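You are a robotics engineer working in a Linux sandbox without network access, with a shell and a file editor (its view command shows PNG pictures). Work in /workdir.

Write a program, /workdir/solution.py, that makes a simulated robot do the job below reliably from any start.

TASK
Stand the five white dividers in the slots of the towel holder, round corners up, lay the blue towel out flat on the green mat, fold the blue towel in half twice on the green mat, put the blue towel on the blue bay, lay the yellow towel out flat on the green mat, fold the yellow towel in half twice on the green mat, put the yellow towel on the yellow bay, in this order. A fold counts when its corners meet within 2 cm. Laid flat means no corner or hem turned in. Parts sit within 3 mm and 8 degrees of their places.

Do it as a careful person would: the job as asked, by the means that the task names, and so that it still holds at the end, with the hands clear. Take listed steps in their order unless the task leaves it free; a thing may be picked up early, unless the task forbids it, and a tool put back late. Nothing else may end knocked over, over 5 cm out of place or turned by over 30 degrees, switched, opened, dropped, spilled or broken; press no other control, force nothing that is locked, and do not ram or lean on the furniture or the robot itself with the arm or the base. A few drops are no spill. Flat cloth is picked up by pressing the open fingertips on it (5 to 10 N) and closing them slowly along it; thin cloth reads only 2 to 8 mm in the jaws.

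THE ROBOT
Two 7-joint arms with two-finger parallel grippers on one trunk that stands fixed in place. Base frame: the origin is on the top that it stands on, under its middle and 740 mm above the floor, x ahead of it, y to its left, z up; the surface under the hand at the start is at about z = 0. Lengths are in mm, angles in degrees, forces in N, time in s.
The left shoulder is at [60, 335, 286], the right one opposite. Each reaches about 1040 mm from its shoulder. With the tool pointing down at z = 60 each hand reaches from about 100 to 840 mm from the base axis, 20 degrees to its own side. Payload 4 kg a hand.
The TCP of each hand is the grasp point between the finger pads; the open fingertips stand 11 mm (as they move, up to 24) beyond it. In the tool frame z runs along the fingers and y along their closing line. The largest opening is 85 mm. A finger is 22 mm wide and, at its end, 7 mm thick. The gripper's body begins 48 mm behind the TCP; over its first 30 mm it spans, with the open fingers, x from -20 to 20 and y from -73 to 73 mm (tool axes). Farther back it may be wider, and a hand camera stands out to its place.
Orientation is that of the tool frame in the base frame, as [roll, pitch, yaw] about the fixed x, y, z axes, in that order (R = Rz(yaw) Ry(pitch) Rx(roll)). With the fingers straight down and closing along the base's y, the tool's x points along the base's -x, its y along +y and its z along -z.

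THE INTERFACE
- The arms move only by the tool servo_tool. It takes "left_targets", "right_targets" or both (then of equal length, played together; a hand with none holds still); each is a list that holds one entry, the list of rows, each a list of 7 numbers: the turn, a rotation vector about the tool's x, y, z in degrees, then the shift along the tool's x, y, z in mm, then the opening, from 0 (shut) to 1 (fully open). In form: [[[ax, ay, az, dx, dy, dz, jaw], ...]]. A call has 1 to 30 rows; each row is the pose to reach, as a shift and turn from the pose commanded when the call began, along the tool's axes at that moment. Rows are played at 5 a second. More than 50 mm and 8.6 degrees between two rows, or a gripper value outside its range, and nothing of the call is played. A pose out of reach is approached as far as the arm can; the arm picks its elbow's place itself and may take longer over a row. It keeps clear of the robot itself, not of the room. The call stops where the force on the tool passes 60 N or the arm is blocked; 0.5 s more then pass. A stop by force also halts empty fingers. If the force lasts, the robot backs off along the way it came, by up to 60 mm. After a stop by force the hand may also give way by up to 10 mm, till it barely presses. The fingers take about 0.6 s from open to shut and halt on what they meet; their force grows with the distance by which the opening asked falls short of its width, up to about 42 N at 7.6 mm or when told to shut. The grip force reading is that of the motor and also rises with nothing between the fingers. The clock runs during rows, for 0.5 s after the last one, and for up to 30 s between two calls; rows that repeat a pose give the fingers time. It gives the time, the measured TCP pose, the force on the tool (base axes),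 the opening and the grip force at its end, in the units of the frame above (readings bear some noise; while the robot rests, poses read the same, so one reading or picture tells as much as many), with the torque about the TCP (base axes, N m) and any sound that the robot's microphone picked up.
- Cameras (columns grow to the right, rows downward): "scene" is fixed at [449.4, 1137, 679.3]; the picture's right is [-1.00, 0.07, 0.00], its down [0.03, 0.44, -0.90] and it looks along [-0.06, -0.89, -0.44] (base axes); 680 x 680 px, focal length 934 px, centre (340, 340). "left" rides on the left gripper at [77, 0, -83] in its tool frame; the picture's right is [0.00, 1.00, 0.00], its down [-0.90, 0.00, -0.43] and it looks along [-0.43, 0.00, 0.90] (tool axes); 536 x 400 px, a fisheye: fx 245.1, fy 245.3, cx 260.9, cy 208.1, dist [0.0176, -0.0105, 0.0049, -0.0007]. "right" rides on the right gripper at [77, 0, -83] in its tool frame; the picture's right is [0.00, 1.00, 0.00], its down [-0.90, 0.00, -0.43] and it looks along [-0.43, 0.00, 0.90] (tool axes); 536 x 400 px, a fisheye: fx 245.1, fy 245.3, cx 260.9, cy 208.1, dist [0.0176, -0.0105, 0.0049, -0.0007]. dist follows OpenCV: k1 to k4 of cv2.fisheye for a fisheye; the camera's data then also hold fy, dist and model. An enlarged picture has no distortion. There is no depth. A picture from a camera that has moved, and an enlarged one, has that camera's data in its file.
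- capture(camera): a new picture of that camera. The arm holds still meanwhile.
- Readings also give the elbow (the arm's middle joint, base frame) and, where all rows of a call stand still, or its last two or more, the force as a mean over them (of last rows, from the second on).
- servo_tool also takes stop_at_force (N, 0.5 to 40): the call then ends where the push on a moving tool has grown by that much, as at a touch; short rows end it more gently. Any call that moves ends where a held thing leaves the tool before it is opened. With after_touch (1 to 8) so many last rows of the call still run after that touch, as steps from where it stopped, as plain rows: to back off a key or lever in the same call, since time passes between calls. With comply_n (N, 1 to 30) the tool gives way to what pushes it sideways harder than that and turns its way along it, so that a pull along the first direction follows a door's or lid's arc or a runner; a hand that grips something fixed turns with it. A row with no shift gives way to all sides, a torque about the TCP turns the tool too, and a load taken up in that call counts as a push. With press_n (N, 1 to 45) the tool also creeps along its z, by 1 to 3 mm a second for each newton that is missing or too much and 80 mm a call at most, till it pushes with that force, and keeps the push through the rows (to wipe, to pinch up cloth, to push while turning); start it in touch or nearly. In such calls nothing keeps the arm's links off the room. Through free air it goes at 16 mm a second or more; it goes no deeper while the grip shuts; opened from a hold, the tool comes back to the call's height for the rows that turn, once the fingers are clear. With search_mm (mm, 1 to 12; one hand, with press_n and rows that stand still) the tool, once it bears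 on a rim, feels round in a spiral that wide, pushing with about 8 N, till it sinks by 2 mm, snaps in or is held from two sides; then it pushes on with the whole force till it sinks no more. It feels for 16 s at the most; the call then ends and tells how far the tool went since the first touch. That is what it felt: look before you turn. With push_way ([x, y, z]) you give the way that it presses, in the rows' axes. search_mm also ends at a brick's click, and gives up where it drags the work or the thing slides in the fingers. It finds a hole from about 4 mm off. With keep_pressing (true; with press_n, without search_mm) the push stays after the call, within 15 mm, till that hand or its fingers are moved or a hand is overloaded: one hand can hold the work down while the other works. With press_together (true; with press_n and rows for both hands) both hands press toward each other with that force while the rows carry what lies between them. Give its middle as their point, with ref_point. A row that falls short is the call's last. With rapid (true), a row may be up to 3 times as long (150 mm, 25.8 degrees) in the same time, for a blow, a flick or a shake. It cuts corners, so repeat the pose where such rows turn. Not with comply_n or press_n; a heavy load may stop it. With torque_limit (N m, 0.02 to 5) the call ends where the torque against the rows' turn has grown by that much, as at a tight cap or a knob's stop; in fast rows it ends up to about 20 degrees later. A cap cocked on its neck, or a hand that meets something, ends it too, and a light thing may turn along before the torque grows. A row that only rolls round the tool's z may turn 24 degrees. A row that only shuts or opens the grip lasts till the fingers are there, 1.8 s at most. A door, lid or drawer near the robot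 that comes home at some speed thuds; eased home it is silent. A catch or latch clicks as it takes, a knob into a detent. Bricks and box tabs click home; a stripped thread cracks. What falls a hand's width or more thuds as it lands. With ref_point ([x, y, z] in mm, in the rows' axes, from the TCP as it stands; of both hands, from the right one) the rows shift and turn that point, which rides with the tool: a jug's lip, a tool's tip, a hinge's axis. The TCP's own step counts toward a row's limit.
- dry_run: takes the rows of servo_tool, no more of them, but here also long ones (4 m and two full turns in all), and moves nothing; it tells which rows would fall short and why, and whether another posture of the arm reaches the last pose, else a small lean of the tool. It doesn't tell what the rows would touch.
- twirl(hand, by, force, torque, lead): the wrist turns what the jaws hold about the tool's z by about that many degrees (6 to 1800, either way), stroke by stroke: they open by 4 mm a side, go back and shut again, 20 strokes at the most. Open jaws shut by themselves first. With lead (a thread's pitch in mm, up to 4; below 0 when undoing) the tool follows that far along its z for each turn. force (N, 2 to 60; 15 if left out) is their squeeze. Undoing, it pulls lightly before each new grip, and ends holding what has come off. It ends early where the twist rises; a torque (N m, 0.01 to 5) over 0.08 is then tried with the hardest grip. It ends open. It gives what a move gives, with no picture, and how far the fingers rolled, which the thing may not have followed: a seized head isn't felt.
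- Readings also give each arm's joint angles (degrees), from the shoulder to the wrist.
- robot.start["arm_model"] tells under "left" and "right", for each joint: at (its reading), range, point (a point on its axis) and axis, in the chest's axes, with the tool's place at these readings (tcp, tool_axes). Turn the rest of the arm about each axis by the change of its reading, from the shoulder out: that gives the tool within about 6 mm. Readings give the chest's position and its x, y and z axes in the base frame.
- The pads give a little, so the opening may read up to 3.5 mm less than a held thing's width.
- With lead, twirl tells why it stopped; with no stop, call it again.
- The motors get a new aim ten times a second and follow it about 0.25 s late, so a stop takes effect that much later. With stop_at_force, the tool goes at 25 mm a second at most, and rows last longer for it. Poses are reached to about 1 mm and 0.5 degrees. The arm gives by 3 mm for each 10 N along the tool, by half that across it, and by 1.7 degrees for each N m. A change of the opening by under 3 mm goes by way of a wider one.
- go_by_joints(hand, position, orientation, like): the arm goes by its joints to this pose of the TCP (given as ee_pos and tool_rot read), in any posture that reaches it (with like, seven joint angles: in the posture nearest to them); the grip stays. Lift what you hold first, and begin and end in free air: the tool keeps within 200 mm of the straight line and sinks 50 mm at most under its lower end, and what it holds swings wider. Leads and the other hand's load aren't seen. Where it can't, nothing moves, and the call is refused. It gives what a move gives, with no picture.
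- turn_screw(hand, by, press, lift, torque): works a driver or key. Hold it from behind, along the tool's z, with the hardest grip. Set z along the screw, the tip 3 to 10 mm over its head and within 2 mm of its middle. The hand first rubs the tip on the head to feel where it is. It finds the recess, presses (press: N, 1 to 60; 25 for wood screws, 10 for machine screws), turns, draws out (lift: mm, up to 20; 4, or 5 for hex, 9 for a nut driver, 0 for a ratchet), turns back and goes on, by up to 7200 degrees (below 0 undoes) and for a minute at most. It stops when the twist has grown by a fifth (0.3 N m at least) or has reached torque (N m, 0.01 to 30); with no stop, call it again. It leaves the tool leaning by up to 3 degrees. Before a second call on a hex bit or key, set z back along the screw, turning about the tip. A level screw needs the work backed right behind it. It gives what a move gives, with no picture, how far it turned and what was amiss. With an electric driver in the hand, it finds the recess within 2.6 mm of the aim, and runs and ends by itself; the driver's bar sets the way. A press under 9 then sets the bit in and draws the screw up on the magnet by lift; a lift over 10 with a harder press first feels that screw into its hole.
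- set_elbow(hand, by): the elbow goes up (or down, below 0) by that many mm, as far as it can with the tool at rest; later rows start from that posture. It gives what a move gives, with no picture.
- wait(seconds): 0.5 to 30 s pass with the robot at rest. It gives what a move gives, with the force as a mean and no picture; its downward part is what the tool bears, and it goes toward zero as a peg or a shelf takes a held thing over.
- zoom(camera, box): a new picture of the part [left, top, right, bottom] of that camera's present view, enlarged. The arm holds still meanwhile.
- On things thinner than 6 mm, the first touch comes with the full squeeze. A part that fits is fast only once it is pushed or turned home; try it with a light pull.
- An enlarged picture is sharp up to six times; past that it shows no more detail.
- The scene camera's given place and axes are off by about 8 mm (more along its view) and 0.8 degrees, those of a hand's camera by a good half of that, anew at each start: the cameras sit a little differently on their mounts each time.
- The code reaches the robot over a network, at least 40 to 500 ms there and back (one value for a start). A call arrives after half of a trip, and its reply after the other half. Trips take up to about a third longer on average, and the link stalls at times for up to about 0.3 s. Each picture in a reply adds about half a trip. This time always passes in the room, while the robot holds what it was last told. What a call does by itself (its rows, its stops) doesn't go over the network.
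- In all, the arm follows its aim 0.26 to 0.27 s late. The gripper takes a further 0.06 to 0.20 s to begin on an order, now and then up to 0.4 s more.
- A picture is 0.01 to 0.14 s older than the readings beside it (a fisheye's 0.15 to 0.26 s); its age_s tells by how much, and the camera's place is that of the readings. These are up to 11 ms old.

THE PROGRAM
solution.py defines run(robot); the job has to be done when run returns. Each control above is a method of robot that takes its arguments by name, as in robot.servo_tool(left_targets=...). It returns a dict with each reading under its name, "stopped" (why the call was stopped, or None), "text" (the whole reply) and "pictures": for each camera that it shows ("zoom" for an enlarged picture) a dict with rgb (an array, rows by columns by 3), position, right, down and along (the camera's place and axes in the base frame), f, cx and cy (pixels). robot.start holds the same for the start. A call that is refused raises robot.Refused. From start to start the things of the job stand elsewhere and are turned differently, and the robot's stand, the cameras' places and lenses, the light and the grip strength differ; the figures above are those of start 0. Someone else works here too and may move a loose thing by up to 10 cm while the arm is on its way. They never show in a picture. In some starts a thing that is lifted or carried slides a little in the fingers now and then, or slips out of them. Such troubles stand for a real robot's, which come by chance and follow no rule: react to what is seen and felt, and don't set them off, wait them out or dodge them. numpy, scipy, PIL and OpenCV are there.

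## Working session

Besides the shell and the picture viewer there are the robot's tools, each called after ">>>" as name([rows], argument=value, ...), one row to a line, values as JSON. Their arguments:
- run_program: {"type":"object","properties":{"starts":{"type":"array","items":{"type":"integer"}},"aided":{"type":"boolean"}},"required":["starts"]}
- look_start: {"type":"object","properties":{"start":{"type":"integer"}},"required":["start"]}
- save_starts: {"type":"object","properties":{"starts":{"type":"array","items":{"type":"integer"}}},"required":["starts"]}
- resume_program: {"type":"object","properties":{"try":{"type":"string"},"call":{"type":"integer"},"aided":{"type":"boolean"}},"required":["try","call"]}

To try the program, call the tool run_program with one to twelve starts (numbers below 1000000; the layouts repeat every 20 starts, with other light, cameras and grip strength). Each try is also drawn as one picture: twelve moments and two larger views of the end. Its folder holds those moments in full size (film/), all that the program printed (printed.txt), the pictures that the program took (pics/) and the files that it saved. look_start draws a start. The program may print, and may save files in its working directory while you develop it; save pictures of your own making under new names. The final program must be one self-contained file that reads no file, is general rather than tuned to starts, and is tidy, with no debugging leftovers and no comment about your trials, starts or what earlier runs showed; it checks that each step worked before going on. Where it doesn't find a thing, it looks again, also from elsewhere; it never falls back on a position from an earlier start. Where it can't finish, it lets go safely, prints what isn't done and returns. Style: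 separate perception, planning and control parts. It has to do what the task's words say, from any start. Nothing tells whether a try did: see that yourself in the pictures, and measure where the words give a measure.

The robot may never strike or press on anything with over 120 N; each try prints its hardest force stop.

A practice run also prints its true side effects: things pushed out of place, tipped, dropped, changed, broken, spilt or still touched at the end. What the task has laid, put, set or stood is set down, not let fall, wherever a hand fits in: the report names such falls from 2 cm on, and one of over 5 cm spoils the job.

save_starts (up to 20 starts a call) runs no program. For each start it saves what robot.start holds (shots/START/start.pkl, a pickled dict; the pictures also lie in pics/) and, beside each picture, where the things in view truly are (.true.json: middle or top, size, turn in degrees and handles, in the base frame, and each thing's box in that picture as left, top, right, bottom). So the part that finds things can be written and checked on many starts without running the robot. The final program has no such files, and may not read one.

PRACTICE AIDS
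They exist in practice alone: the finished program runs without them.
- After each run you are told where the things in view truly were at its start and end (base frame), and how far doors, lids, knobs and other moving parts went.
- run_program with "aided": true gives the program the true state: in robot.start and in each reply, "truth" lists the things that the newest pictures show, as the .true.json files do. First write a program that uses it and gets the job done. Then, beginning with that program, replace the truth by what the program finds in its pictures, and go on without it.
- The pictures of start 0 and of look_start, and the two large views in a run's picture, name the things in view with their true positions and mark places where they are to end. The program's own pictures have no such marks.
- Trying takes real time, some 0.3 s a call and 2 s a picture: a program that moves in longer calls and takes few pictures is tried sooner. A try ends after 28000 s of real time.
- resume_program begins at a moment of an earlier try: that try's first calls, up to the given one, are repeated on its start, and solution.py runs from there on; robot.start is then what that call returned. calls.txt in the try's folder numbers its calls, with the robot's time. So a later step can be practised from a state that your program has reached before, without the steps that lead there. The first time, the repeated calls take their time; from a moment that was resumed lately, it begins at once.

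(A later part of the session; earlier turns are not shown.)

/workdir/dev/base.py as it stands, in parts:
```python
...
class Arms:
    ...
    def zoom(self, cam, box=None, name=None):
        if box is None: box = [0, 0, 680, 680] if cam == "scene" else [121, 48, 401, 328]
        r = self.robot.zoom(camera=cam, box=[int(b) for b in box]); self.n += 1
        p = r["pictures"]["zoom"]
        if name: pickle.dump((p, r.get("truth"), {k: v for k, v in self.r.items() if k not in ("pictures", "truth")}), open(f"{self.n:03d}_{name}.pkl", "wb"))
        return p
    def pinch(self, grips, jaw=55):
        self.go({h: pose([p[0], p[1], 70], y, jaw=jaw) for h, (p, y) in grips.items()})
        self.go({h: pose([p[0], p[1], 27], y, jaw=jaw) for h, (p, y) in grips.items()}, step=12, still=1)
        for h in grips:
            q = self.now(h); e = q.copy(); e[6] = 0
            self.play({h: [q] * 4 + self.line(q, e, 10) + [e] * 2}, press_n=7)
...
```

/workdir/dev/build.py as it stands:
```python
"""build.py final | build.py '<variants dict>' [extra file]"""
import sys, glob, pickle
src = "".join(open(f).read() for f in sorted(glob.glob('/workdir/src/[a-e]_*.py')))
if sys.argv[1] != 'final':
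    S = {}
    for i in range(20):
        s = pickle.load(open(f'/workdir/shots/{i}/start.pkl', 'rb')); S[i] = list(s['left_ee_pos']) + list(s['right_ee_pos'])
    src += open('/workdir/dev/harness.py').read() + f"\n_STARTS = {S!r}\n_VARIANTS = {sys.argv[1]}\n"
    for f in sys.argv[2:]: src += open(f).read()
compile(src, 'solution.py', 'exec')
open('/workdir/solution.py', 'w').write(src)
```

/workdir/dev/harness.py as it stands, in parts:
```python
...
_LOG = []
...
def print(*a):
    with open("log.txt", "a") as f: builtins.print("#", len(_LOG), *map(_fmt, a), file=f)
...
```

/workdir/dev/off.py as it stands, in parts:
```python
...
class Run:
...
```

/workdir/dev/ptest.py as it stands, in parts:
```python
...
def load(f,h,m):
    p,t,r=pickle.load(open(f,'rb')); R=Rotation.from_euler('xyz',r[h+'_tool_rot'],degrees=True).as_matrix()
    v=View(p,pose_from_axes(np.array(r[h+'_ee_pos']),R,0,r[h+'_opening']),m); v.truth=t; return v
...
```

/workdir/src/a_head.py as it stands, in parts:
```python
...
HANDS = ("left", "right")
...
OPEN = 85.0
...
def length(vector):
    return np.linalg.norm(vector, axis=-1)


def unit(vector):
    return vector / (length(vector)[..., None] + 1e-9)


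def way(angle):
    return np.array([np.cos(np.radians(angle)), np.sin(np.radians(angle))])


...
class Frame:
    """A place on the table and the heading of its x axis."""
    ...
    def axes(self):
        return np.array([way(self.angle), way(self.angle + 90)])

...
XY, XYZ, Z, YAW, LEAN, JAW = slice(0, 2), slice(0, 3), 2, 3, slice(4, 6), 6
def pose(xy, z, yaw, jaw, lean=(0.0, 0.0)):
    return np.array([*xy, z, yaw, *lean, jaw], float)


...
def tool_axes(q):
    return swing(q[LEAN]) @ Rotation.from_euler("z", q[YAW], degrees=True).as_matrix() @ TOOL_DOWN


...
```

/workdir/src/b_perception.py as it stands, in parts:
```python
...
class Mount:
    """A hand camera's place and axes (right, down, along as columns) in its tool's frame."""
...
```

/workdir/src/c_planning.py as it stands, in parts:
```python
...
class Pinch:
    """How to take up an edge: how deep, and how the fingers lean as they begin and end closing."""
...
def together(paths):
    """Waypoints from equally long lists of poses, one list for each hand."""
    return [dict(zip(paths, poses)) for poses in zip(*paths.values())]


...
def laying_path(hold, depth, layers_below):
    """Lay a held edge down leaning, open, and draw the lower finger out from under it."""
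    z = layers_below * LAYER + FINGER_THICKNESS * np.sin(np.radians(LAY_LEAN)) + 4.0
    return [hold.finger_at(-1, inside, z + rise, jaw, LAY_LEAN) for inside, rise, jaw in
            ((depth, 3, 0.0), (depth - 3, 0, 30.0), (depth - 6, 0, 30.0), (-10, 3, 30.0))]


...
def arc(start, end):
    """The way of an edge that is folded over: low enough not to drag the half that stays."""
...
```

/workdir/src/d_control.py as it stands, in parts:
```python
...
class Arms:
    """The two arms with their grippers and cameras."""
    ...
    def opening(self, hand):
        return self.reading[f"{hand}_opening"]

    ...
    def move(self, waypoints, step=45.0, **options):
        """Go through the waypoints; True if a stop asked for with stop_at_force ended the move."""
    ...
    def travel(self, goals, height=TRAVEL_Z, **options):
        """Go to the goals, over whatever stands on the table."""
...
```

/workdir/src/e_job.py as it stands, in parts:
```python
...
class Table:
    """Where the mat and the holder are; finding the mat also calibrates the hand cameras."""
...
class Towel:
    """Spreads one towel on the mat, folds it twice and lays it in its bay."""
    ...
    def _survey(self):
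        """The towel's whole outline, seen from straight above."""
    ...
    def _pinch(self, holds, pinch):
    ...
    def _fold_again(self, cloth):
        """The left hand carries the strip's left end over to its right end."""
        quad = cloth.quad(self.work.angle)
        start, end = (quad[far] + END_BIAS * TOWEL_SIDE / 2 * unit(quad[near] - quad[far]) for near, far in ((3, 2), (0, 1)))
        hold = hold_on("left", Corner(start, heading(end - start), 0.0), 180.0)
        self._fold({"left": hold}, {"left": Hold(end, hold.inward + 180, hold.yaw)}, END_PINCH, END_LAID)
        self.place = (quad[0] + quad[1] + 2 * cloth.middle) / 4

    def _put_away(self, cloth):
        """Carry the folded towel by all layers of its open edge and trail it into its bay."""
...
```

```bash
cd /workdir && python3 dev/tw.py 19 9,10,11,12 'survey|put_away' | cut -c1-190
```

```text
== start 9
# 0 variant 9 {}
# 66 seat -0.3
# 73 seated [-0.5 0.1] 0.0 True 0.0
# 91 seat 0.2
# 98 seated [-0.3 -0.5] 0.0 True -0.2
# 115 seat 7.4
# 119 feel 11.0 True -1.1
# 120 seat2 0.6
# 127 seated [-0.9 -0.3] 0.0 True -0.1
# 145 seat 0.0
# 152 seated [0.1 -0.5] 0.0 True 0.0
# 170 seat 0.8
# 177 seated [-0.6 -1.0] 0.2 True -0.1
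# 184 neat 0 [-32.3 -149.6] [-196.5 -167.7] 26.3
# 190 pinch [3.7]
# 199 pinch [6.2]
# 201 width 304.5
  T208 finish blue c[469  92   6] top18 open0.73 [543 -87   3] [316  49  14] [425 286  13] [449  47   3]
# 208 neat 0 [15.7 -14.2] [-108.3 -2.6] 69.2
# 211 pinch [3.1 3.6]
# 213 width 242.8
  T220 finish blue c[378  65   3] top6 open1.0 [239 -73   4] [514 -73   3] [517 200   3] [244 205   4]
# 220 neat 0 [-0.5 -1.3] [-9.1 -10.3] 97.1
# 224 pinch [3.8 4.0]
  T230 finish blue c[449  64   6] top22 open0.51 [512 -65  14] [511 -75   3] [517 200   3] [514 193  17]
# 230 neat 1 [0.5 0.1] [-9.8 -11.9] 95.0
# 233 pinch [9.1]
  T238 finish blue c[447  -9  14] top38 open0.27 [512 -64  10] [510 -73   3] [511 -67  32] [506 -85  12] max3d 30 xy 22
# 238 neat 2 [1.1 7.3] [-4.6 -6.1] 100.6
# 243 pinch [9.8]
  T251 finish blue c[ 313 -242   27] top58 open0.26 [ 248 -305   20] [ 250 -296   15] [ 262 -312   41] [ 240 -297   21] max3d 33 xy 27
  T256 finish blue c[ 313 -242   27] top58 open0.26 [ 248 -305   20] [ 250 -296   15] [ 262 -312   41] [ 240 -297   21] max3d 33 xy 27
  T259 finish blue c[ 313 -242   27] top58 open0.26 [ 248 -305   20] [ 250 -296   15] [ 262 -312   41] [ 240 -297   21] max3d 33 xy 27
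# 259 neat 0 [-34.7 -151.2] [-199.7 -172.9] 25.4
# 265 pinch [2.9]
# 275 pinch [4.6]
# 277 width 277.8
  T284 finish blue c[ 313 -242   27] top58 open0.26 [ 248 -305   20] [ 250 -296   15] [ 262 -312   41] [ 240 -297   21] max3d 33 xy 27
  T284 finish yell c[465  84   5] top16 open0.82 [ 521 -101    3] [296  47   3] [425 277  15] [490  44   3]
# 284 neat 0 [6.9 -8.1] [-90.2 -5.4] 78.4
# 287 pinch [3.6 3.9]
# 289 width 225.1
  T296 finish blue c[ 313 -242   27] top58 open0.26 [ 248 -305   20] [ 250 -296   15] [ 262 -312   41] [ 240 -297   21] max3d 33 xy 27
  T296 finish yell c[368  56   3] top18 open0.99 [232 -85   4] [501 -70  18] [505 192   3] [234 191  14]
# 296 neat 0 [2.6 0.9] [-8.3 -12.9] 97.9
# 299 pinch [3.0 3.2]
  T305 finish blue c[ 313 -242   27] top58 open0.26 [ 248 -305   20] [ 250 -296   15] [ 262 -312   41] [ 240 -297   21] max3d 33 xy 27
  T305 finish yell c[436  56   7] top22 open0.53 [504 -67  15] [498 -79  15] [504 192   3] [496 187   9]
# 305 neat 1 [1.7 2.9] [-9.9 -9.5] 96.7
# 308 pinch [8.9]
  T313 finish blue c[ 313 -242   27] top58 open0.26 [ 248 -305   20] [ 250 -296   15] [ 262 -312   41] [ 240 -297   21] max3d 33 xy 27
  T313 finish yell c[436 -18  14] top37 open0.27 [505 -67  10] [499 -78  11] [497 -78  28] [488 -96  19] max3d 35 xy 34
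# 313 neat 2 [5.8 9.8] [-1.1 -6.6] 102.8
# 317 pinch [9.7]
  T325 finish blue c[ 313 -242   27] top58 open0.26 [ 248 -305   20] [ 250 -296   15] [ 262 -312   41] [ 240 -297   21] max3d 33 xy 27
  T325 finish yell c[ 317 -442   28] top49 open0.27 [ 279 -508   21] [ 256 -506   16] [ 264 -506   35] [ 246 -494   28] max3d 37 xy 36
# 327 real 866.0
== start 10
# 0 variant 10 {}
# 69 seat 8.3
# 73 feel 11.7 True -0.7
# 74 seat2 0.5
# 81 seated [-1.3 0.1] 0.0 True -0.1
# 98 seat 9.7
# 102 feel 11.6 True -3.4
# 103 seat2 8.4
# 110 seated [0.3 -0.1] 0.0 True -0.1
# 127 seat 0.8
# 134 seated [-0.3 0.1] 0.0 True 0.0
# 152 seat -0.4
# 159 seated [-0.0 -0.3] -0.2 True 0.0
# 177 seat -0.1
# 184 seated [-1.1 -0.5] -0.2 True 0.0
# 191 neat 0 [-32.4 -149.4] [-196.1 -167.4] 26.5
# 197 pinch [4.6]
# 206 pinch [10.0]
# 208 width 263.5
  T215 finish blue c[507  77  11] top44 open0.47 [590 -76   3] [437  -2   3] [418 252  18] [489  38   3]
# 215 neat 0 [-117.3 70.7] [-157.8 -22.5] 43.6
# 218 pinch [4.6 4.6]
# 220 width 235.3
  T227 finish blue c[379  53   3] top14 open0.99 [239 -84   4] [512 -76  14] [516 191   3] [250 193   5]
# 227 neat 0 [-0.0 -1.0] [-7.1 -17.0] 96.0
# 231 pinch [4.5 4.3]
  T237 finish blue c[450  56   7] top22 open0.5 [513 -69  15] [511 -79  12] [518 190   3] [516 183  19]
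# 237 neat 1 [-1.0 1.2] [-8.6 -17.7] 93.5
# 240 pinch [9.7]
  T245 finish blue c[449 -19  14] top38 open0.27 [515 -70  11] [513 -80   8] [511 -81  25] [503 -97   8] max3d 30 xy 30
# 245 neat 2 [3.9 8.5] [-6.7 -9.1] 99.1
# 250 pinch [11.7]
  T258 finish blue c[ 315 -244   28] top57 open0.26 [ 255 -302   21] [ 254 -298   15] [ 258 -309   39] [ 239 -294   21] max3d 30 xy 24
  T262 finish blue c[ 315 -244   28] top57 open0.26 [ 255 -302   21] [ 254 -298   15] [ 258 -309   39] [ 239 -294   21] max3d 30 xy 24
  T265 finish blue c[ 315 -244   28] top57 open0.26 [ 255 -302   21] [ 254 -298   15] [ 258 -309   39] [ 239 -294   21] max3d 30 xy 24
# 265 neat 0 [-34.2 -151.0] [-199.7 -174.2] 25.6
# 271 pinch [4.4]
# 281 pinch [6.9]
# 283 width 301.8
  T290 finish blue c[ 315 -244   28] top57 open0.26 [ 255 -302   21] [ 254 -298   15] [ 258 -309   39] [ 239 -294   21] max3d 30 xy 24
  T290 finish yell c[467  95   5] top17 open0.74 [541 -86   3] [313  52   3] [420 290  13] [451  59   3]
# 290 neat 0 [10.6 -8.3] [-112.9 -2.0] 70.4
# 293 pinch [3.6 4.3]
# 295 width 226.0
  T302 finish blue c[ 315 -244   28] top57 open0.26 [ 255 -302   21] [ 254 -298   15] [ 258 -309   39] [ 239 -294   21] max3d 30 xy 24
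  T302 finish yell c[381  50   3] top14 open1.0 [255 -99   4] [521 -73  14] [509 194   3] [235 177   3]
  T306 finish blue c[ 315 -244   28] top57 open0.26 [ 255 -302   21] [ 254 -298   15] [ 258 -309   39] [ 239 -294   21] max3d 30 xy 24
  T306 finish yell c[381  50   3] top14 open1.0 [255 -99   4] [521 -73  14] [509 194   3] [235 177   3]
# 306 neat 0 [0.1 1.0] [-12.6 -15.3] 97.4
# 309 pinch [4.6 5.5]
  T315 finish blue c[ 316 -244   28] top57 open0.26 [ 256 -303   21] [ 254 -298   15] [ 259 -310   39] [ 239 -294   21] max3d 31 xy 26
  T315 finish yell c[452  56   6] top25 open0.51 [520 -67  13] [523 -74  11] [509 194   3] [505 185  25]
# 315 neat 1 [-0.8 0.6] [-11.6 -11.8] 94.7
# 318 pinch [11.1]
  T323 finish blue c[ 316 -244   28] top57 open0.26 [ 256 -303   21] [ 254 -298   15] [ 259 -310   39] [ 239 -294   21] max3d 31 xy 26
  T323 finish yell c[456 -18  12] top39 open0.26 [520 -72  10] [524 -77   6] [522 -69  34] [523 -83  12] max3d 29 xy 14
# 323 neat 2 [-2.0 3.8] [-7.3 -8.0] 96.9
# 328 pinch [15.7]
  T336 finish blue c[ 316 -244   28] top57 open0.26 [ 256 -303   21] [ 254 -298   15] [ 259 -310   39] [ 239 -294   21] max3d 31 xy 26
  T336 finish yell c[ 311 -448   27] top52 open0.26 [ 248 -500   25] [ 243 -502   18] [ 255 -503   45] [ 236 -496   29] max3d 30 xy 20
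# 338 real 939.1
== start 11
# 0 variant 11 {}
# 68 seat -0.3
# 75 seated [-0.3 0.1] 0.0 True -0.1
# 92 seat 0.3
# 99 seated [-0.1 -0.4] 0.0 True 0.0
# 117 seat 8.6
# 121 feel 10.8 True -1.5
# 122 seat2 0.3
# 129 seated [-1.1 0.4] 0.0 True -0.2
# 146 seat 0.7
# 153 seated [-0.8 -0.0] 0.0 True -0.1
# 169 seat 0.1
# 176 seated [-1.6 -0.2] 0.0 True 0.0
# 183 neat 0 [-32.2 -149.8] [-197.5 -167.1] 26.3
# 189 pinch [4.3]
# 198 pinch [7.0]
# 200 width 300.9
  T207 finish blue c[469  92   6] top18 open0.74 [541 -89   3] [314  48   3] [419 287  11] [478  67   2]
# 207 neat 0 [17.9 -13.1] [-110.9 -0.4] 70.8
# 210 pinch [3.4 4.4]
# 212 width 226.1
  T219 finish blue c[374  51   3] top16 open1.0 [243 -94   5] [510 -72  16] [509 193   3] [236 184   3]
# 219 neat 0 [1.2 0.0] [-7.3 -16.5] 96.6
# 223 pinch [5.3 3.6]
  T229 finish blue c[445  55   6] top25 open0.51 [514 -73  11] [514 -76   6] [509 193   3] [502 183  25]
# 229 neat 1 [-0.6 -0.9] [-10.4 -16.8] 93.5
# 232 pinch [9.0]
  T237 finish blue c[448 -17  12] top38 open0.27 [514 -75   8] [514 -77   3] [517 -69  32] [511 -86  10] max3d 30 xy 18
# 237 neat 2 [1.0 5.3] [-6.8 -8.5] 99.3
# 242 pinch [10.4]
  T250 finish blue c[ 310 -243   25] top50 open0.26 [ 248 -298   20] [ 254 -314   18] [ 261 -309   43] [ 237 -297   24] max3d 33 xy 27
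  T254 finish blue c[ 310 -243   25] top50 open0.26 [ 248 -298   20] [ 254 -314   18] [ 261 -309   43] [ 237 -297   24] max3d 33 xy 27
  T257 finish blue c[ 310 -243   25] top50 open0.26 [ 248 -298   20] [ 254 -314   18] [ 261 -309   43] [ 237 -297   24] max3d 33 xy 27
# 257 neat 0 [-34.9 -151.9] [-199.8 -173.9] 25.1
# 263 pinch [4.2]
# 273 pinch [4.3]
# 275 width 270.8
  T282 finish blue c[ 310 -243   25] top50 open0.26 [ 248 -298   20] [ 254 -314   18] [ 261 -309   43] [ 237 -297   24] max3d 33 xy 27
  T282 finish yell c[461  80   5] top17 open0.79 [ 511 -102    3] [291  57   3] [439 276  12] [470  34   3]
# 282 neat 0 [3.1 -7.0] [-94.4 -11.9] 75.6
# 285 pinch [4.4 3.8]
# 287 width 245.0
  T294 finish blue c[ 310 -243   25] top50 open0.26 [ 248 -298   20] [ 254 -314   18] [ 261 -309   43] [ 237 -297   24] max3d 33 xy 27
  T294 finish yell c[383  54   3] top13 open1.0 [244 -83   4] [517 -74  13] [521 193   3] [250 194   4]
# 294 neat 0 [1.0 1.0] [-6.2 -15.3] 97.3
# 298 pinch [4.1 3.8]
  T304 finish blue c[ 310 -243   25] top50 open0.26 [ 248 -298   20] [ 254 -314   18] [ 261 -309   43] [ 237 -297   24] max3d 33 xy 27
  T304 finish yell c[454  56   7] top23 open0.5 [516 -69  17] [513 -80  13] [523 192   3] [516 186  17]
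# 304 neat 1 [-0.5 3.3] [-7.1 -13.6] 95.6
# 307 pinch [8.0]
  T312 finish blue c[ 310 -243   25] top50 open0.26 [ 248 -298   20] [ 254 -314   18] [ 261 -309   43] [ 237 -297   24] max3d 33 xy 27
  T312 finish yell c[454 -12  13] top50 open0.28 [518 -68  11] [514 -80  11] [518 -57  24] [505 -93  11] max3d 40 xy 38
# 312 neat 2 [4.1 14.4] [-1.9 -10.0] 103.5
# 317 pinch [12.3]
  T325 finish blue c[ 310 -243   25] top50 open0.26 [ 248 -298   20] [ 254 -314   18] [ 261 -309   43] [ 237 -297   24] max3d 33 xy 27
  T325 finish yell c[ 314 -432   26] top64 open0.28 [ 273 -500   20] [ 244 -492   33] [ 279 -503   41] [ 241 -487   37] max3d 41 xy 41
# 327 real 879.1
== start 12
# 0 variant 12 {}
# 67 seat 8.0
# 71 feel 11.1 True -1.8
# 72 seat2 1.0
# 79 seated [-1.1 0.4] 0.0 True 0.0
# 98 seat 0.1
# 105 seated [-0.5 0.2] 0.0 True 0.0
# 122 seat 0.4
# 129 seated [-0.9 -0.3] 0.0 True 0.0
# 147 seat 0.6
# 154 seated [-0.9 0.2] -0.1 True 0.0
# 169 seat 7.6
# 173 feel 11.5 True -1.3
# 174 seat2 0.1
# 181 seated [-1.6 -0.0] 0.0 True -0.2
# 188 neat 0 [-33.0 -150.2] [-198.8 -167.1] 26.1
# 194 pinch [3.5]
# 203 pinch [6.7]
# 205 width 276.4
  T212 finish blue c[469  82   5] top25 open0.83 [531 -98   3] [300  43   3] [424 276  14] [507  67  10]
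# 212 neat 0 [9.5 -6.9] [-95.5 -5.6] 79.0
# 215 pinch [4.1 4.2]
# 217 width 237.8
  T224 finish blue c[379  53   3] top18 open0.99 [242 -84   8] [513 -76  15] [517 193   3] [250 183  18]
# 224 neat 0 [3.1 -1.1] [-6.4 -16.2] 97.4
# 228 pinch [2.7 4.8]
  T234 finish blue c[448  53   7] top21 open0.51 [514 -75  12] [511 -81   9] [517 190   3] [512 183   9]
# 234 neat 1 [0.2 2.1] [-7.1 -15.7] 95.2
# 237 pinch [8.5]
  T242 finish blue c[448 -19  13] top38 open0.27 [514 -76   9] [512 -82   5] [514 -78  28] [503 -97  21] max3d 27 xy 24
# 242 neat 2 [4.0 11.0] [-4.5 -5.3] 102.3
# 247 pinch [10.0]
  T255 finish blue c[ 316 -243   27] top58 open0.26 [ 252 -305   21] [ 251 -306   15] [ 262 -309   40] [ 239 -294   34] max3d 28 xy 27
  T259 finish blue c[ 316 -243   27] top58 open0.26 [ 252 -305   21] [ 251 -306   15] [ 262 -309   40] [ 239 -294   34] max3d 28 xy 27
  T262 finish blue c[ 316 -243   27] top58 open0.26 [ 252 -305   21] [ 251 -306   15] [ 262 -309   40] [ 239 -294   34] max3d 28 xy 27
# 262 neat 0 [-35.4 -151.8] [-200.8 -174.6] 25.2
# 268 pinch [4.0]
# 278 pinch [7.3]
# 280 width 266.9
  T287 finish blue c[ 316 -243   27] top58 open0.26 [ 252 -305   21] [ 251 -306   15] [ 262 -309   40] [ 239 -294   34] max3d 28 xy 27
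  T287 finish yell c[493  80  11] top32 open0.42 [543 -86   8] [429  13   3] [423 261  26] [468  33   3]
# 287 neat 0 [-140.4 89.8] [-24.4 -115.4] 39.1
# 293 pinch [5.5]
# 302 pinch [7.9]
# 304 width 253.0
  T311 finish blue c[ 316 -243   27] top58 open0.26 [ 252 -305   21] [ 251 -306   15] [ 262 -309   40] [ 239 -294   34] max3d 28 xy 27
  T311 finish yell c[498  86  10] top34 open0.44 [522 -83  12] [435   2   3] [421 258  27] [470  47   3]
# 311 neat 0 [-129.9 81.6] [-49.4 -108.4] 41.7
# 314 pinch [4.2 5.2]
# 316 width 216.5
  T323 finish blue c[ 316 -243   27] top58 open0.26 [ 252 -305   21] [ 251 -306   15] [ 262 -309   40] [ 239 -294   34] max3d 28 xy 27
  T323 finish yell c[383  58   5] top26 open0.92 [250 -79   3] [509 -67  15] [513 197  16] [261 194   5]
# 323 neat 0 [-13.7 8.9] [-11.6 -31.4] 90.1
# 327 pinch [3.3 6.6]
# 329 width 223.4
  T335 finish blue c[ 316 -243   27] top58 open0.26 [ 252 -305   21] [ 251 -306   15] [ 262 -309   40] [ 239 -294   34] max3d 28 xy 27
  T335 finish yell c[376  53   3] top11 open1.0 [244 -91   3] [515 -75   9] [509 192   8] [234 187   4]
# 335 neat 0 [1.9 1.3] [-8.7 -11.4] 98.5
# 338 pinch [4.6 3.7]
  T344 finish blue c[ 316 -243   27] top58 open0.26 [ 252 -305   21] [ 251 -306   15] [ 262 -309   40] [ 239 -294   34] max3d 28 xy 27
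  T344 finish yell c[447  56   7] top22 open0.51 [514 -65  22] [513 -76  11] [509 193   3] [506 187  21]
# 344 neat 1 [-0.0 1.2] [-9.4 -13.3] 96.1
# 347 pinch [8.8]
  T352 finish blue c[ 316 -243   27] top58 open0.26 [ 252 -305   21] [ 251 -306   15] [ 262 -309   40] [ 239 -294   34] max3d 28 xy 27
  T352 finish yell c[449 -17  14] top36 open0.26 [516 -68  12] [515 -76   9] [514 -75  28] [513 -86  13] max3d 19 xy 18
# 352 neat 2 [4.9 3.1] [-5.7 -6.9] 98.0
# 356 pinch [9.9]
  T364 finish blue c[ 316 -243   27] top58 open0.26 [ 252 -305   21] [ 251 -306   15] [ 262 -309   40] [ 239 -294   34] max3d 28 xy 27
  T364 finish yell c[ 310 -438   27] top54 open0.25 [ 246 -499   22] [ 246 -493   16] [ 252 -504   39] [ 238 -494   25] max3d 26 xy 17
# 366 real 1098.6
```

View /workdir/runs/019_start9/film.png

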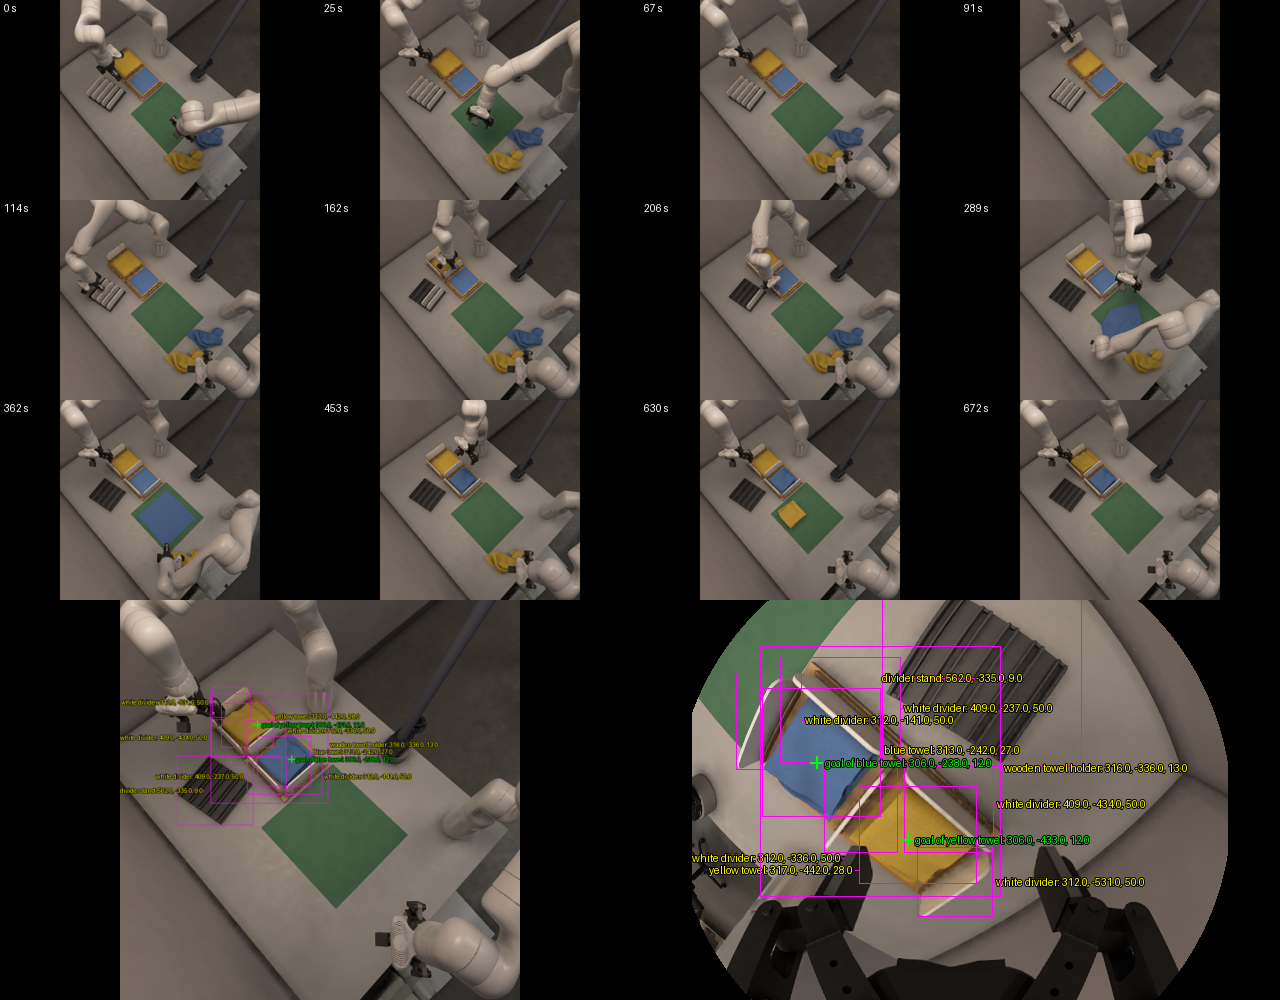

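```bash
cd /workdir && cat dev/x_pinch.py | head -50; cat dev/x_cycle.py; python3 - <<'E'
import pickle,numpy as np
for i in range(20):
    s=pickle.load(open(f'shots/{i}/start.pkl','rb'))['pictures']['scene']; print(i,np.round(s['position']),np.round(s['along'],2),round(s['f']))
E
python3 dev/v.py pics 19:9:220,230,238,251 19:11:294,304,312,325 380 4
```

```text
def _truth(robot, colour, hand="left"):
    r = robot.wait(seconds=0.5)
    return [t for t in r["truth"] if t["name"] == colour + " towel"][0]
def _path(hold, D, C, lean0, lean1, sym):
    out = []
    for s in np.r_[np.zeros(3), np.linspace(0, 1, 11), np.ones(2)]:
        jaw = (D + C + sym) * (1 - s); lean = lean0 + (lean1 - lean0) * s
        out.append(hold.finger_at(1, D + sym * (1 - s), max(LAYER, (jaw + 7) * np.sin(np.radians(lean)) + 2), jaw, lean))
    return out
def _custom_run(robot):
    robot.start = {**robot.wait(seconds=0.5), "pictures": {h: robot.capture(camera=h)["pictures"][h] for h in HANDS}}
    arms = Arms(robot)
    V = [(32, 9, 0, 0, 0, 7), (32, 9, 8, 8, 0, 7), (32, 9, 6, 20, 0, 7), (32, 9, 0, 0, 0, 12), (42, 9, 0, 0, 0, 7), (32, 9, 0, 0, 20, 7), (32, 9, 18, 18, 0, 5)]
    for rep in range(2):
      for v in V:
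        robot.capture(camera="scene")
        c = np.array(_truth(robot, "blue")["own_corners"]); mid = c.mean(axis=0)
        order = [int(((c - mid)[:, :2] @ d).argmax()) for d in ((-1, -1), (1, -1), (1, 1), (-1, 1))]
        quad = c[order][:, :2]
        idx = {"left": 3, "right": 0} if rep == 0 else {"left": 2, "right": 1}
        holds = {h: hold_on(h, Corner(quad[i], inward_at(quad, i), 0), 90 * SIDE[h]) for h, i in idx.items()}
        paths = together({h: _path(hold, *v[:5]) for h, hold in holds.items()})
        arms.travel({h: altered(q, rise=25) for h, q in paths[0].items()}, height=60.0)
        arms.move(paths[:2], step=12.0)
        arms.move(paths, press_n=float(v[5]))
        robot.capture(camera="scene"); c1 = np.array(_truth(robot, "blue")["own_corners"])[order]
        o1 = {h: arms.opening(h) for h in HANDS}; q1 = {h: arms.pose(h) for h in HANDS}
        try: arms.move([{h: holds[h].finger_at(1, v[0] + 15, 50, 0.0) for h in HANDS}], step=15.0)
        except Setback as e: print(e)
        robot.capture(camera="scene"); c2 = np.array(_truth(robot, "blue")["own_corners"])[order]
        o2 = {h: arms.opening(h) for h in HANDS}
        try: arms.move([{h: holds[h].finger_at(1, v[0], 10, 0.0) for h in HANDS}], step=15.0)
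        except Setback as e: print(e)
        arms.move(together({h: corner_release_path(holds[h], 1) for h in HANDS}), step=6.0)
        robot.capture(camera="scene"); c3 = np.array(_truth(robot, "blue")["own_corners"])[order]
        for h, i in idx.items():
            f = Frame(holds[h].edge, holds[h].inward)
            print(rep, v, h[0], "z", q1[h][Z], "o", o1[h], "tip", f.local(c1[i, :2]), c1[i, 2], "| lifted o", o2[h], "tipz", c2[i, 2] - 50, "| back", f.local(c3[i, :2]), c3[i, 2])
def _corners(colour):
    for c in _LOG[::-1]:
        for t in c[3].get("truth") or []:
            if t["name"] == colour + " towel": return np.array(t["own_corners"]), np.array(t["centre"]), t["lies_open"]
def _i(a): return str(np.round(a).astype(int).tolist()).replace(" ", "")
def _spread(c): return int(max(length(a - b) for a in c[:, :2] for b in c[:, :2])), int(max(length(a - b) for a in c for b in c))
def _custom_run(robot):
    global FLOOR
    arms = Arms(robot); table = Table(arms); towel = Towel(arms, table, "blue"); FLOOR = 0.0
    for k, var in enumerate(CYCLES):
        globals().update({k: Pinch(*v) if k.endswith("PINCH") else v for k, v in var.items()})
        for attempt in range(3):
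            try:
                if k or attempt: towel._shake_out(towel._survey("left", 2 * LAYER))
                cloth = towel.spread(); c, m, o = _corners("blue")
                order = [int(((c - m)[:, :2] @ d).argmax()) for d in ((1, 1), (-1, 1), (-1, -1), (1, -1))]
                out = ["R", var, "flat", o * 100, _i(c[order, 2])]
                cloth = towel.fold_once(cloth); c = _corners("blue")[0][order]
                out += ["half", _i(c[1] - c[0]), _i(c[2] - c[3])]
                cloth = towel.fold_again(cloth); c = _corners("blue")[0][order]
                out += ["quarter", _i(c[1:] - c[0]), _spread(c)]
                bay = Frame(np.array([400.0, 0.0]), 0.0)
                towel.put_away(cloth, bay); c, m, _ = _corners("blue"); c = c[order]; towel.place = bay.origin
                d = c[1:] - c[0]
                print(*out, "bay", _i(np.c_[d[:, 1], -d[:, 0], d[:, 2]]), _spread(c), "at", _i(m[:2] - bay.origin))
                break
            except Setback as e:
                print("SETBACK", e); towel._let_go()
0 [ 449. 1137.  679.] [-0.06 -0.89 -0.44] 934
1 [ 73. 776. 508.] [ 0.39 -0.8  -0.45] 808
2 [ 101.   33. 1087.] [ 0.26 -0.05 -0.96] 555
3 [ 182. 1122.  664.] [ 0.17 -0.88 -0.44] 934
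4 [  35. -184. 1063.] [ 0.33  0.18 -0.93] 591
5 [264. 838. 457.] [ 0.14 -0.9  -0.41] 871
6 [ 516. -304. 1446.] [-0.09  0.15 -0.98] 868
7 [ 556. -303. 1439.] [-0.12  0.16 -0.98] 934
8 [ 288. 1122.  698.] [ 0.07 -0.89 -0.46] 934
9 [ 569.  201. 1064.] [-0.21 -0.23 -0.95] 543
10 [462. 800. 557.] [-0.14 -0.85 -0.51] 769
11 [ 374. -350. 1084.] [ 0.06  0.28 -0.96] 529
12 [ 87. 760. 549.] [ 0.38 -0.78 -0.49] 772
13 [ 199.  110. 1097.] [ 0.16 -0.18 -0.97] 545
14 [  68.  -55. 1080.] [ 0.31  0.05 -0.95] 536
15 [  89.   84. 1078.] [ 0.33 -0.12 -0.94] 585
16 [574. 794. 508.] [-0.27 -0.84 -0.47] 725
17 [113. 766. 549.] [ 0.35 -0.79 -0.51] 806
18 [605. 797. 498.] [-0.29 -0.84 -0.46] 682
19 [ 608.  327. 1397.] [-0.19 -0.27 -0.94] 873
8 tiles
```

View /workdir/pics/sheet.jpg

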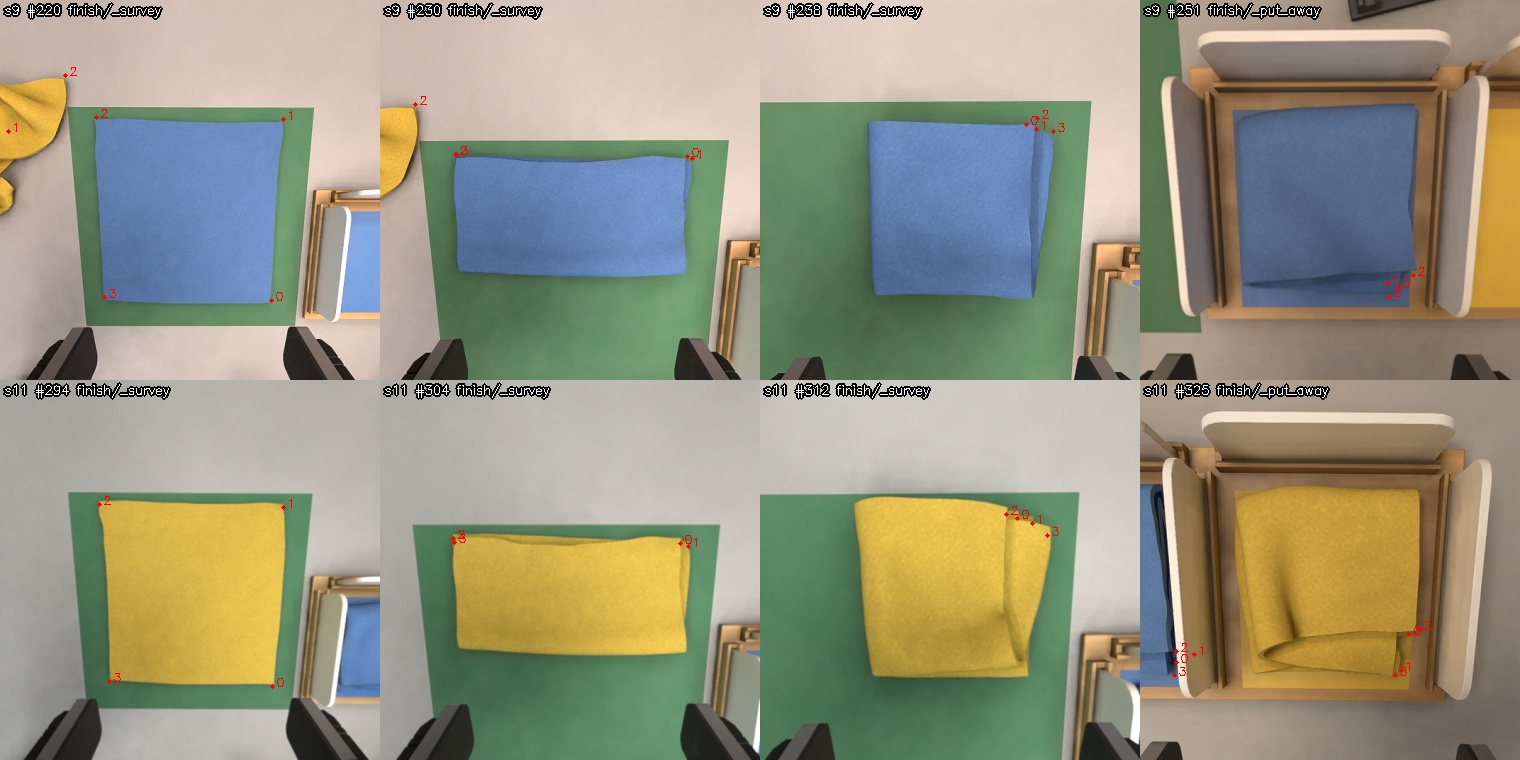

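```bash
cd /workdir && cat > dev/mk_res.py <<'E'
"""mk_res.py RUN START -> dev/_res.py : scaffold for resumed experiments"""
import sys; sys.path.insert(0,'/workdir/dev')
from off import *
r=Run(sys.argv[1],sys.argv[2])
m={h:(v.place.tolist(),v.axes.tolist()) for h,v in r.arms.mount.items()}
open('/workdir/dev/_res.py','w').write(f"_MOUNTS={m!r}\n"+'''
def _resume(robot):
    robot.start = {**robot.wait(seconds=0.5), "pictures": {h: robot.capture(camera=h)["pictures"][h] for h in HANDS}}
    arms = Arms(robot); arms.mount = {h: Mount(*map(np.array, v)) for h, v in _MOUNTS.items()}
    table = Table.__new__(Table); table.arms = arms
    table.mat, table.mat_size, table.holder = Frame(np.array([365.0, 60.0])), np.array([340.0, 360.0]), Frame(np.array([305.5, -335.5]))
    return arms, table
''')
E
cat > dev/util.py <<'E'
def _corners(colour):
    for c in _LOG[::-1]:
        for t in c[3].get("truth") or []:
            if t["name"] == colour + " towel": return np.array(t["own_corners"]), np.array(t["centre"]), t["lies_open"]
def _i(a): return str(np.round(a).astype(int).tolist()).replace(" ", "")
def _spread(c): return int(max(length(a - b) for a in c[:, :2] for b in c[:, :2])), int(max(length(a - b) for a in c for b in c))
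def _peek(arms, hand, point, spread):
    arms.reading = arms.robot.wait(seconds=0.5)
    q, lens, mount = arms.pose(hand), arms.lens[hand], arms.mount[hand]
    d = unit(np.asarray(point) - q[XYZ] - tool_axes(q) @ mount.place) @ (tool_axes(q) @ mount.axes)
    off = np.arctan2(length(d[:2]), d[2])
    middle = [lens["cx"], lens["cy"]] + lens["f"] * off * unit(d[:2])
    size = np.array([536, 400]); half = min(lens["f"] * np.radians(spread), 200)
    middle = np.clip(middle, half, size - half)
    arms.robot.zoom(camera=hand, box=[int(round(e)) for e in (*(middle - half), *(middle + half))])
E
cat > dev/x_fold2.py <<'E'
def _custom_run(robot):
    arms, table = _resume(robot)
    towel = Towel(arms, table, "blue"); towel.folds = 1; towel.place = np.array([449.0, 64.0])
    cloth = towel._survey()
    arms.travel({"right": pose([630, -40], 55, -300, 0.0, 25 * way(135))})
    def peek(tag, y=40, z=20, s=30):
        _peek(arms, "right", [500, y, z], s); c = _corners("blue")[0]
        print(tag, _i(c), "tcp", _i(arms.pose("left")[XYZ]), arms.opening("left"))
    def fold(holds, goals, pinch, laid):
        towel._pinch(holds, pinch); peek("pinched", 170, 20, 14)
        ends = {h: laying_path(goal, laid, pinch.layers) for h, goal in goals.items()}
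        path = together({h: arc(arms.pose(h), end[0]) for h, end in ends.items()})
        arms.move(path[:7]); peek("a", 130, 60, 22)
        arms.move(path[7:12]); peek("b", 70, 60)
        arms.move(path[12:18]); peek("c", 10, 40)
        arms.move(path[18:]); peek("d", -10, 25)
        e = together(ends)
        arms.move(e[:3], step=7.0); peek("opened", -10, 25)
        arms.move(e[3:], step=7.0); peek("out", -10, 25)
    towel._fold = fold
    towel._fold_again(cloth)
E
python3 dev/mk_res.py 19 9 && python3 dev/build.py '{}' dev/_res.py dev/util.py dev/x_fold2.py
```

```text
(no output)
```

>>> resume_program(try="019_start9", call=230, aided=true)

```text
start 9: the program ran to its end; ended at 424 s after 19 calls; force stops 0; side effects: towel blue is still touched; picture: runs/020_start9/film.png
truly, at the start (base frame, mm): white divider middle [580.0, -417.0, 44.0], turned 13.0 degrees; white divider middle [571.0, -376.0, 44.0], turned 13.0 degrees; white divider middle [562.0, -335.0, 44.0], turned 13.0 degrees; white divider middle [553.0, -294.0, 44.0], turned 13.0 degrees; white divider middle [544.0, -253.0, 44.0], turned 13.0 degrees; blue towel middle [281.0, 348.0, 23.0], its own corners [[221.0, 386.0, 3.0], [297.0, 330.0, 4.0], [364.0, 234.0, 12.0], [226.0, 411.0, 38.0]], 27% lying open; green mat top [365.0, 60.0, 0.0], turned -90.0 degrees; blue bay top [305.0, -237.0, 12.0], turned -90.0 degrees; yellow towel middle [481.0, 348.0, 23.0], its own corners [[421.0, 386.0, 3.0], [497.0, 330.0, 4.0], [566.0, 236.0, 12.0], [426.0, 409.0, 37.0]], 27% lying open; yellow bay top [305.0, -433.0, 12.0], turned -90.0 degrees; divider stand middle [562.0, -335.0, 9.0], turned 13.0 degrees; wooden towel holder middle [315.0, -335.0, 13.0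], turned -90.0 degrees
truly, at the end (base frame, mm): white divider middle [312.0, -531.0, 50.0], turned 0.0 degrees; white divider middle [409.0, -434.0, 50.0], turned 90.0 degrees; white divider middle [312.0, -336.0, 50.0], turned 0.0 degrees; white divider middle [409.0, -237.0, 50.0], turned 90.0 degrees; white divider middle [312.0, -141.0, 50.0], turned 0.0 degrees; blue towel middle [448.0, 17.0, 33.0], its own corners [[512.0, -65.0, 14.0], [510.0, -74.0, 3.0], [506.0, 50.0, 92.0], [499.0, 44.0, 108.0]], 28% lying open; green mat top [365.0, 60.0, 0.0], turned -90.0 degrees; blue bay top [306.0, -238.0, 12.0], turned -90.0 degrees; yellow towel middle [481.0, 348.0, 23.0], its own corners [[421.0, 386.0, 3.0], [497.0, 330.0, 4.0], [566.0, 236.0, 12.0], [426.0, 409.0, 37.0]], 27% lying open; divider stand middle [562.0, -335.0, 9.0], turned 13.0 degrees; wooden towel holder middle [316.0, -336.0, 13.0], turned -90.0 degrees
```

```bash
cd /workdir && d=$(ls -d runs/* | tail -1) && echo $d && cut -c1-220 $d/log.txt && python3 dev/v.py pics -:-:peek 400 4
```

```text
runs/020_start9
# 0 variant 19 {}
# 10 pinch [8.6]
# 12 pinched [[512,-65,14],[510,-74,3],[510,185,3],[505,184,23]] tcp [457,164,28] 8.6
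# 15 a [[512,-65,14],[510,-74,3],[508,144,54],[503,142,75]] tcp [455,121,81] 8.2
# 18 b [[512,-65,14],[510,-74,3],[505,84,97],[499,80,114]] tcp [451,56,119] 8.2
# 19 NOTE _custom_run/_fold_again/fold [left hand out of reach, approached as far as the arm can: row 3 (row 3: the arm would meet the other arm; short by 8.0 mm and 1.0 degrees)]
# 19 CRASH Traceback (most recent call last):
  File "solution.py", line 1256, in run
    globals().get("_custom_run", _real_run)(wrapped)
    ~~~~~~~~~~~~~~~~~~~~~~~~~~~~~~~~~~~~~~~^^^^^^^^^
  File "solution.py", line 1308, in _custom_run
    towel._fold_again(cloth)
    ~~~~~~~~~~~~~~~~~^^^^^^^
  File "solution.py", line 1179, in _fold_again
    self._fold({"left": hold}, {"left": Hold(end, hold.inward + 180, hold.yaw)}, END_PINCH, END_LAID)
    ~~~~~~~~~~^^^^^^^^^^^^^^^^^^^^^^^^^^^^^^^^^^^^^^^^^^^^^^^^^^^^^^^^^^^^^^^^^^^^^^^^^^^^^^^^^^^^^^^
  File "solution.py", line 1302, in fold
    arms.move(path[12:18]); peek("c", 10, 40)
    ~~~~~~~~~^^^^^^^^^^^^^
  File "solution.py", line 744, in move
    raise Setback(f"the {hand} hand fell short of its goal")
<run_path>.Setback: the left hand fell short of its goal

# 19 real 45.9
3 tiles
```

View /workdir/pics/sheet.jpg

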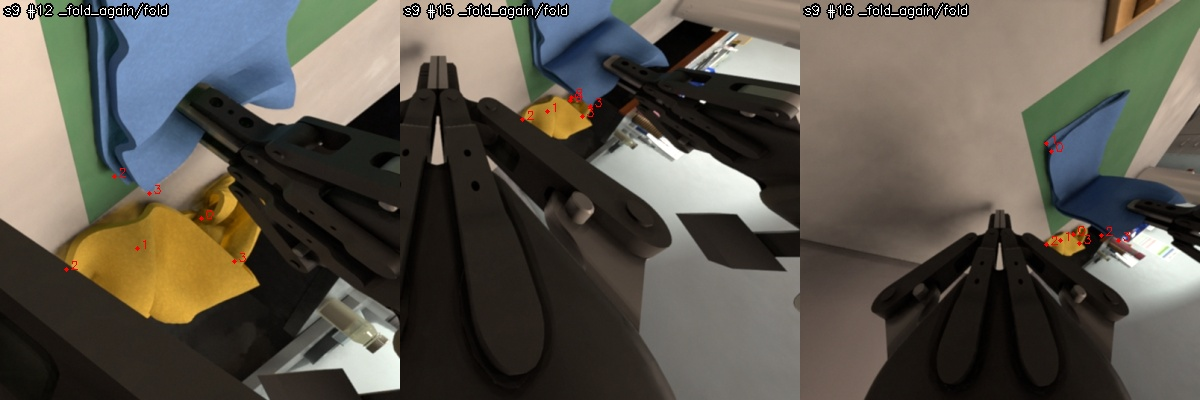

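```bash
cd /workdir && cat >> dev/util.py <<'E'
def _side(arms, hand, point, yaw, spread=22, z=75, back=70):
    arms.travel({hand: pose(np.array(point[:2]) - back * way(yaw), z, yaw, OPEN, 38 * way(yaw))}, height=130.0)
    _peek(arms, hand, point, spread)
def _rel(colour, turned=False):
    c, m, _ = _corners(colour); d = c - c[1]
    if turned: d = np.c_[-d[:, 1], d[:, 0], d[:, 2]]
    return _i(d[[0, 3, 2]]), _spread(c), "z1", int(c[1, 2])
def _set(var): globals().update({k: Pinch(*v) if k.endswith("PINCH") else v for k, v in var.items()})
E
cat > dev/x_fold2.py <<'E'
def _custom_run(robot):
    _set(V)
    arms, table = _resume(robot)
    towel = Towel(arms, table, "blue"); towel.folds = 1; towel.place = np.array([449.0, 64.0])
    cloth = towel._survey()
    if V.get("side"):
        _side(arms, "left", [470, 195, 10], 290, z=90); _side(arms, "left", [490, -60, 10], 330)
    towel._fold_again(cloth); towel.folds = 2
    cloth = towel._survey(); print("quarter", *_rel("blue"))
    if V.get("side"): _side(arms, "left", [490, 20, 10], 240, 26)
    towel._put_away(cloth); print("bay", *_rel("blue", True), _i(_corners("blue")[1]))
E
python3 dev/build.py '{"all":{"V":{"side":1,"END_BIAS":0.17,"STACK_BIAS":36}}}' dev/_res.py dev/util.py dev/x_fold2.py; grep -h "^# [0-9]* R" runs/01[678]*/log.txt | sed 's/{.*}//' | cut -c1-150 | head -30
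```

```text
# 127 R  flat 100.0 [3,4,3,13] half [-2,-7,15] [-7,4,10] quarter [[-1,-5,10],[-13,2,11],[-6,-13,17]] [16 22] bay [[-4,-1,8],[-9,2,13],[3,-26,13]] [30 
# 217 R  flat 100.0 [3,3,3,20] half [-10,-12,22] [0,5,5] quarter [[-3,-5,6],[-3,-1,11],[2,-17,19]] [17 25] bay [[-10,3,6],[-8,2,11],[5,-19,14]] [26 27
# 400 R  flat 100.0 [3,7,3,5] half [1,-4,7] [-1,4,18] quarter [[0,-3,5],[0,-7,12],[2,-17,23]] [17 28] bay [[-4,5,4],[0,-3,10],[2,-10,21]] [16 23] at [
# 126 R  flat 100.0 [3,4,3,13] half [-2,-11,12] [0,11,2] quarter [[-1,-10,6],[-4,-9,11],[0,-15,16]] [15 21] bay [[-4,-2,6],[-6,-7,11],[0,-12,14]] [12 
```

>>> resume_program(try="019_start9", call=230, aided=true)

```text
start 9: the program ran to its end; ended at 484 s after 36 calls; force stops 0; side effects: none; picture: runs/021_start9/film.png
truly, at the start (base frame, mm): white divider middle [580.0, -417.0, 44.0], turned 13.0 degrees; white divider middle [571.0, -376.0, 44.0], turned 13.0 degrees; white divider middle [562.0, -335.0, 44.0], turned 13.0 degrees; white divider middle [553.0, -294.0, 44.0], turned 13.0 degrees; white divider middle [544.0, -253.0, 44.0], turned 13.0 degrees; blue towel middle [281.0, 348.0, 23.0], its own corners [[221.0, 386.0, 3.0], [297.0, 330.0, 4.0], [364.0, 234.0, 12.0], [226.0, 411.0, 38.0]], 27% lying open; green mat top [365.0, 60.0, 0.0], turned -90.0 degrees; blue bay top [305.0, -237.0, 12.0], turned -90.0 degrees; yellow towel middle [481.0, 348.0, 23.0], its own corners [[421.0, 386.0, 3.0], [497.0, 330.0, 4.0], [566.0, 236.0, 12.0], [426.0, 409.0, 37.0]], 27% lying open; yellow bay top [305.0, -433.0, 12.0], turned -90.0 degrees; divider stand middle [562.0, -335.0, 9.0], turned 13.0 degrees; wooden towel holder middle [315.0, -335.0, 13.0], turned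 -90.0 degrees
truly, at the end (base frame, mm): white divider middle [312.0, -531.0, 50.0], turned 0.0 degrees; white divider middle [409.0, -434.0, 50.0], turned 90.0 degrees; white divider middle [312.0, -336.0, 50.0], turned 0.0 degrees; white divider middle [409.0, -237.0, 50.0], turned 90.0 degrees; white divider middle [312.0, -141.0, 50.0], turned 0.0 degrees; blue towel middle [303.0, -246.0, 25.0], its own corners [[240.0, -311.0, 21.0], [229.0, -309.0, 15.0], [248.0, -305.0, 45.0], [232.0, -296.0, 25.0]], 26% lying open; green mat top [365.0, 60.0, 0.0], turned -90.0 degrees; blue bay top [306.0, -238.0, 12.0], turned -90.0 degrees; yellow towel middle [481.0, 348.0, 23.0], its own corners [[421.0, 386.0, 3.0], [497.0, 330.0, 4.0], [566.0, 236.0, 12.0], [426.0, 409.0, 37.0]], 27% lying open; yellow bay top [306.0, -433.0, 12.0], turned -90.0 degrees; wooden towel holder middle [316.0, -336.0, 13.0], turned -90.0 degrees; divider stand middle [562.0, -335.0, 9.0], turned 13.0 degrees
```

```bash
cd /workdir && d=$(ls -d runs/* | tail -1) && echo $d && cut -c1-220 $d/log.txt | head -20 && python3 dev/v.py pics '-:-:peek|survey|put_away' 480 3
```

```text
runs/021_start9
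# 0 variant 19 {'V': {'side': 1, 'END_BIAS': 0.17, 'STACK_BIAS': 36}}
# 15 pinch [9.1]
# 20 quarter [[2,9,7],[-9,-7,15],[-3,14,29]] [21 32] z1 3
# 28 pinch [13.0]
# 36 bay [[2,11,6],[-13,3,10],[-4,19,30]] [19 35] z1 15 [303,-246,25]
# 36 real 143.9
6 tiles
```

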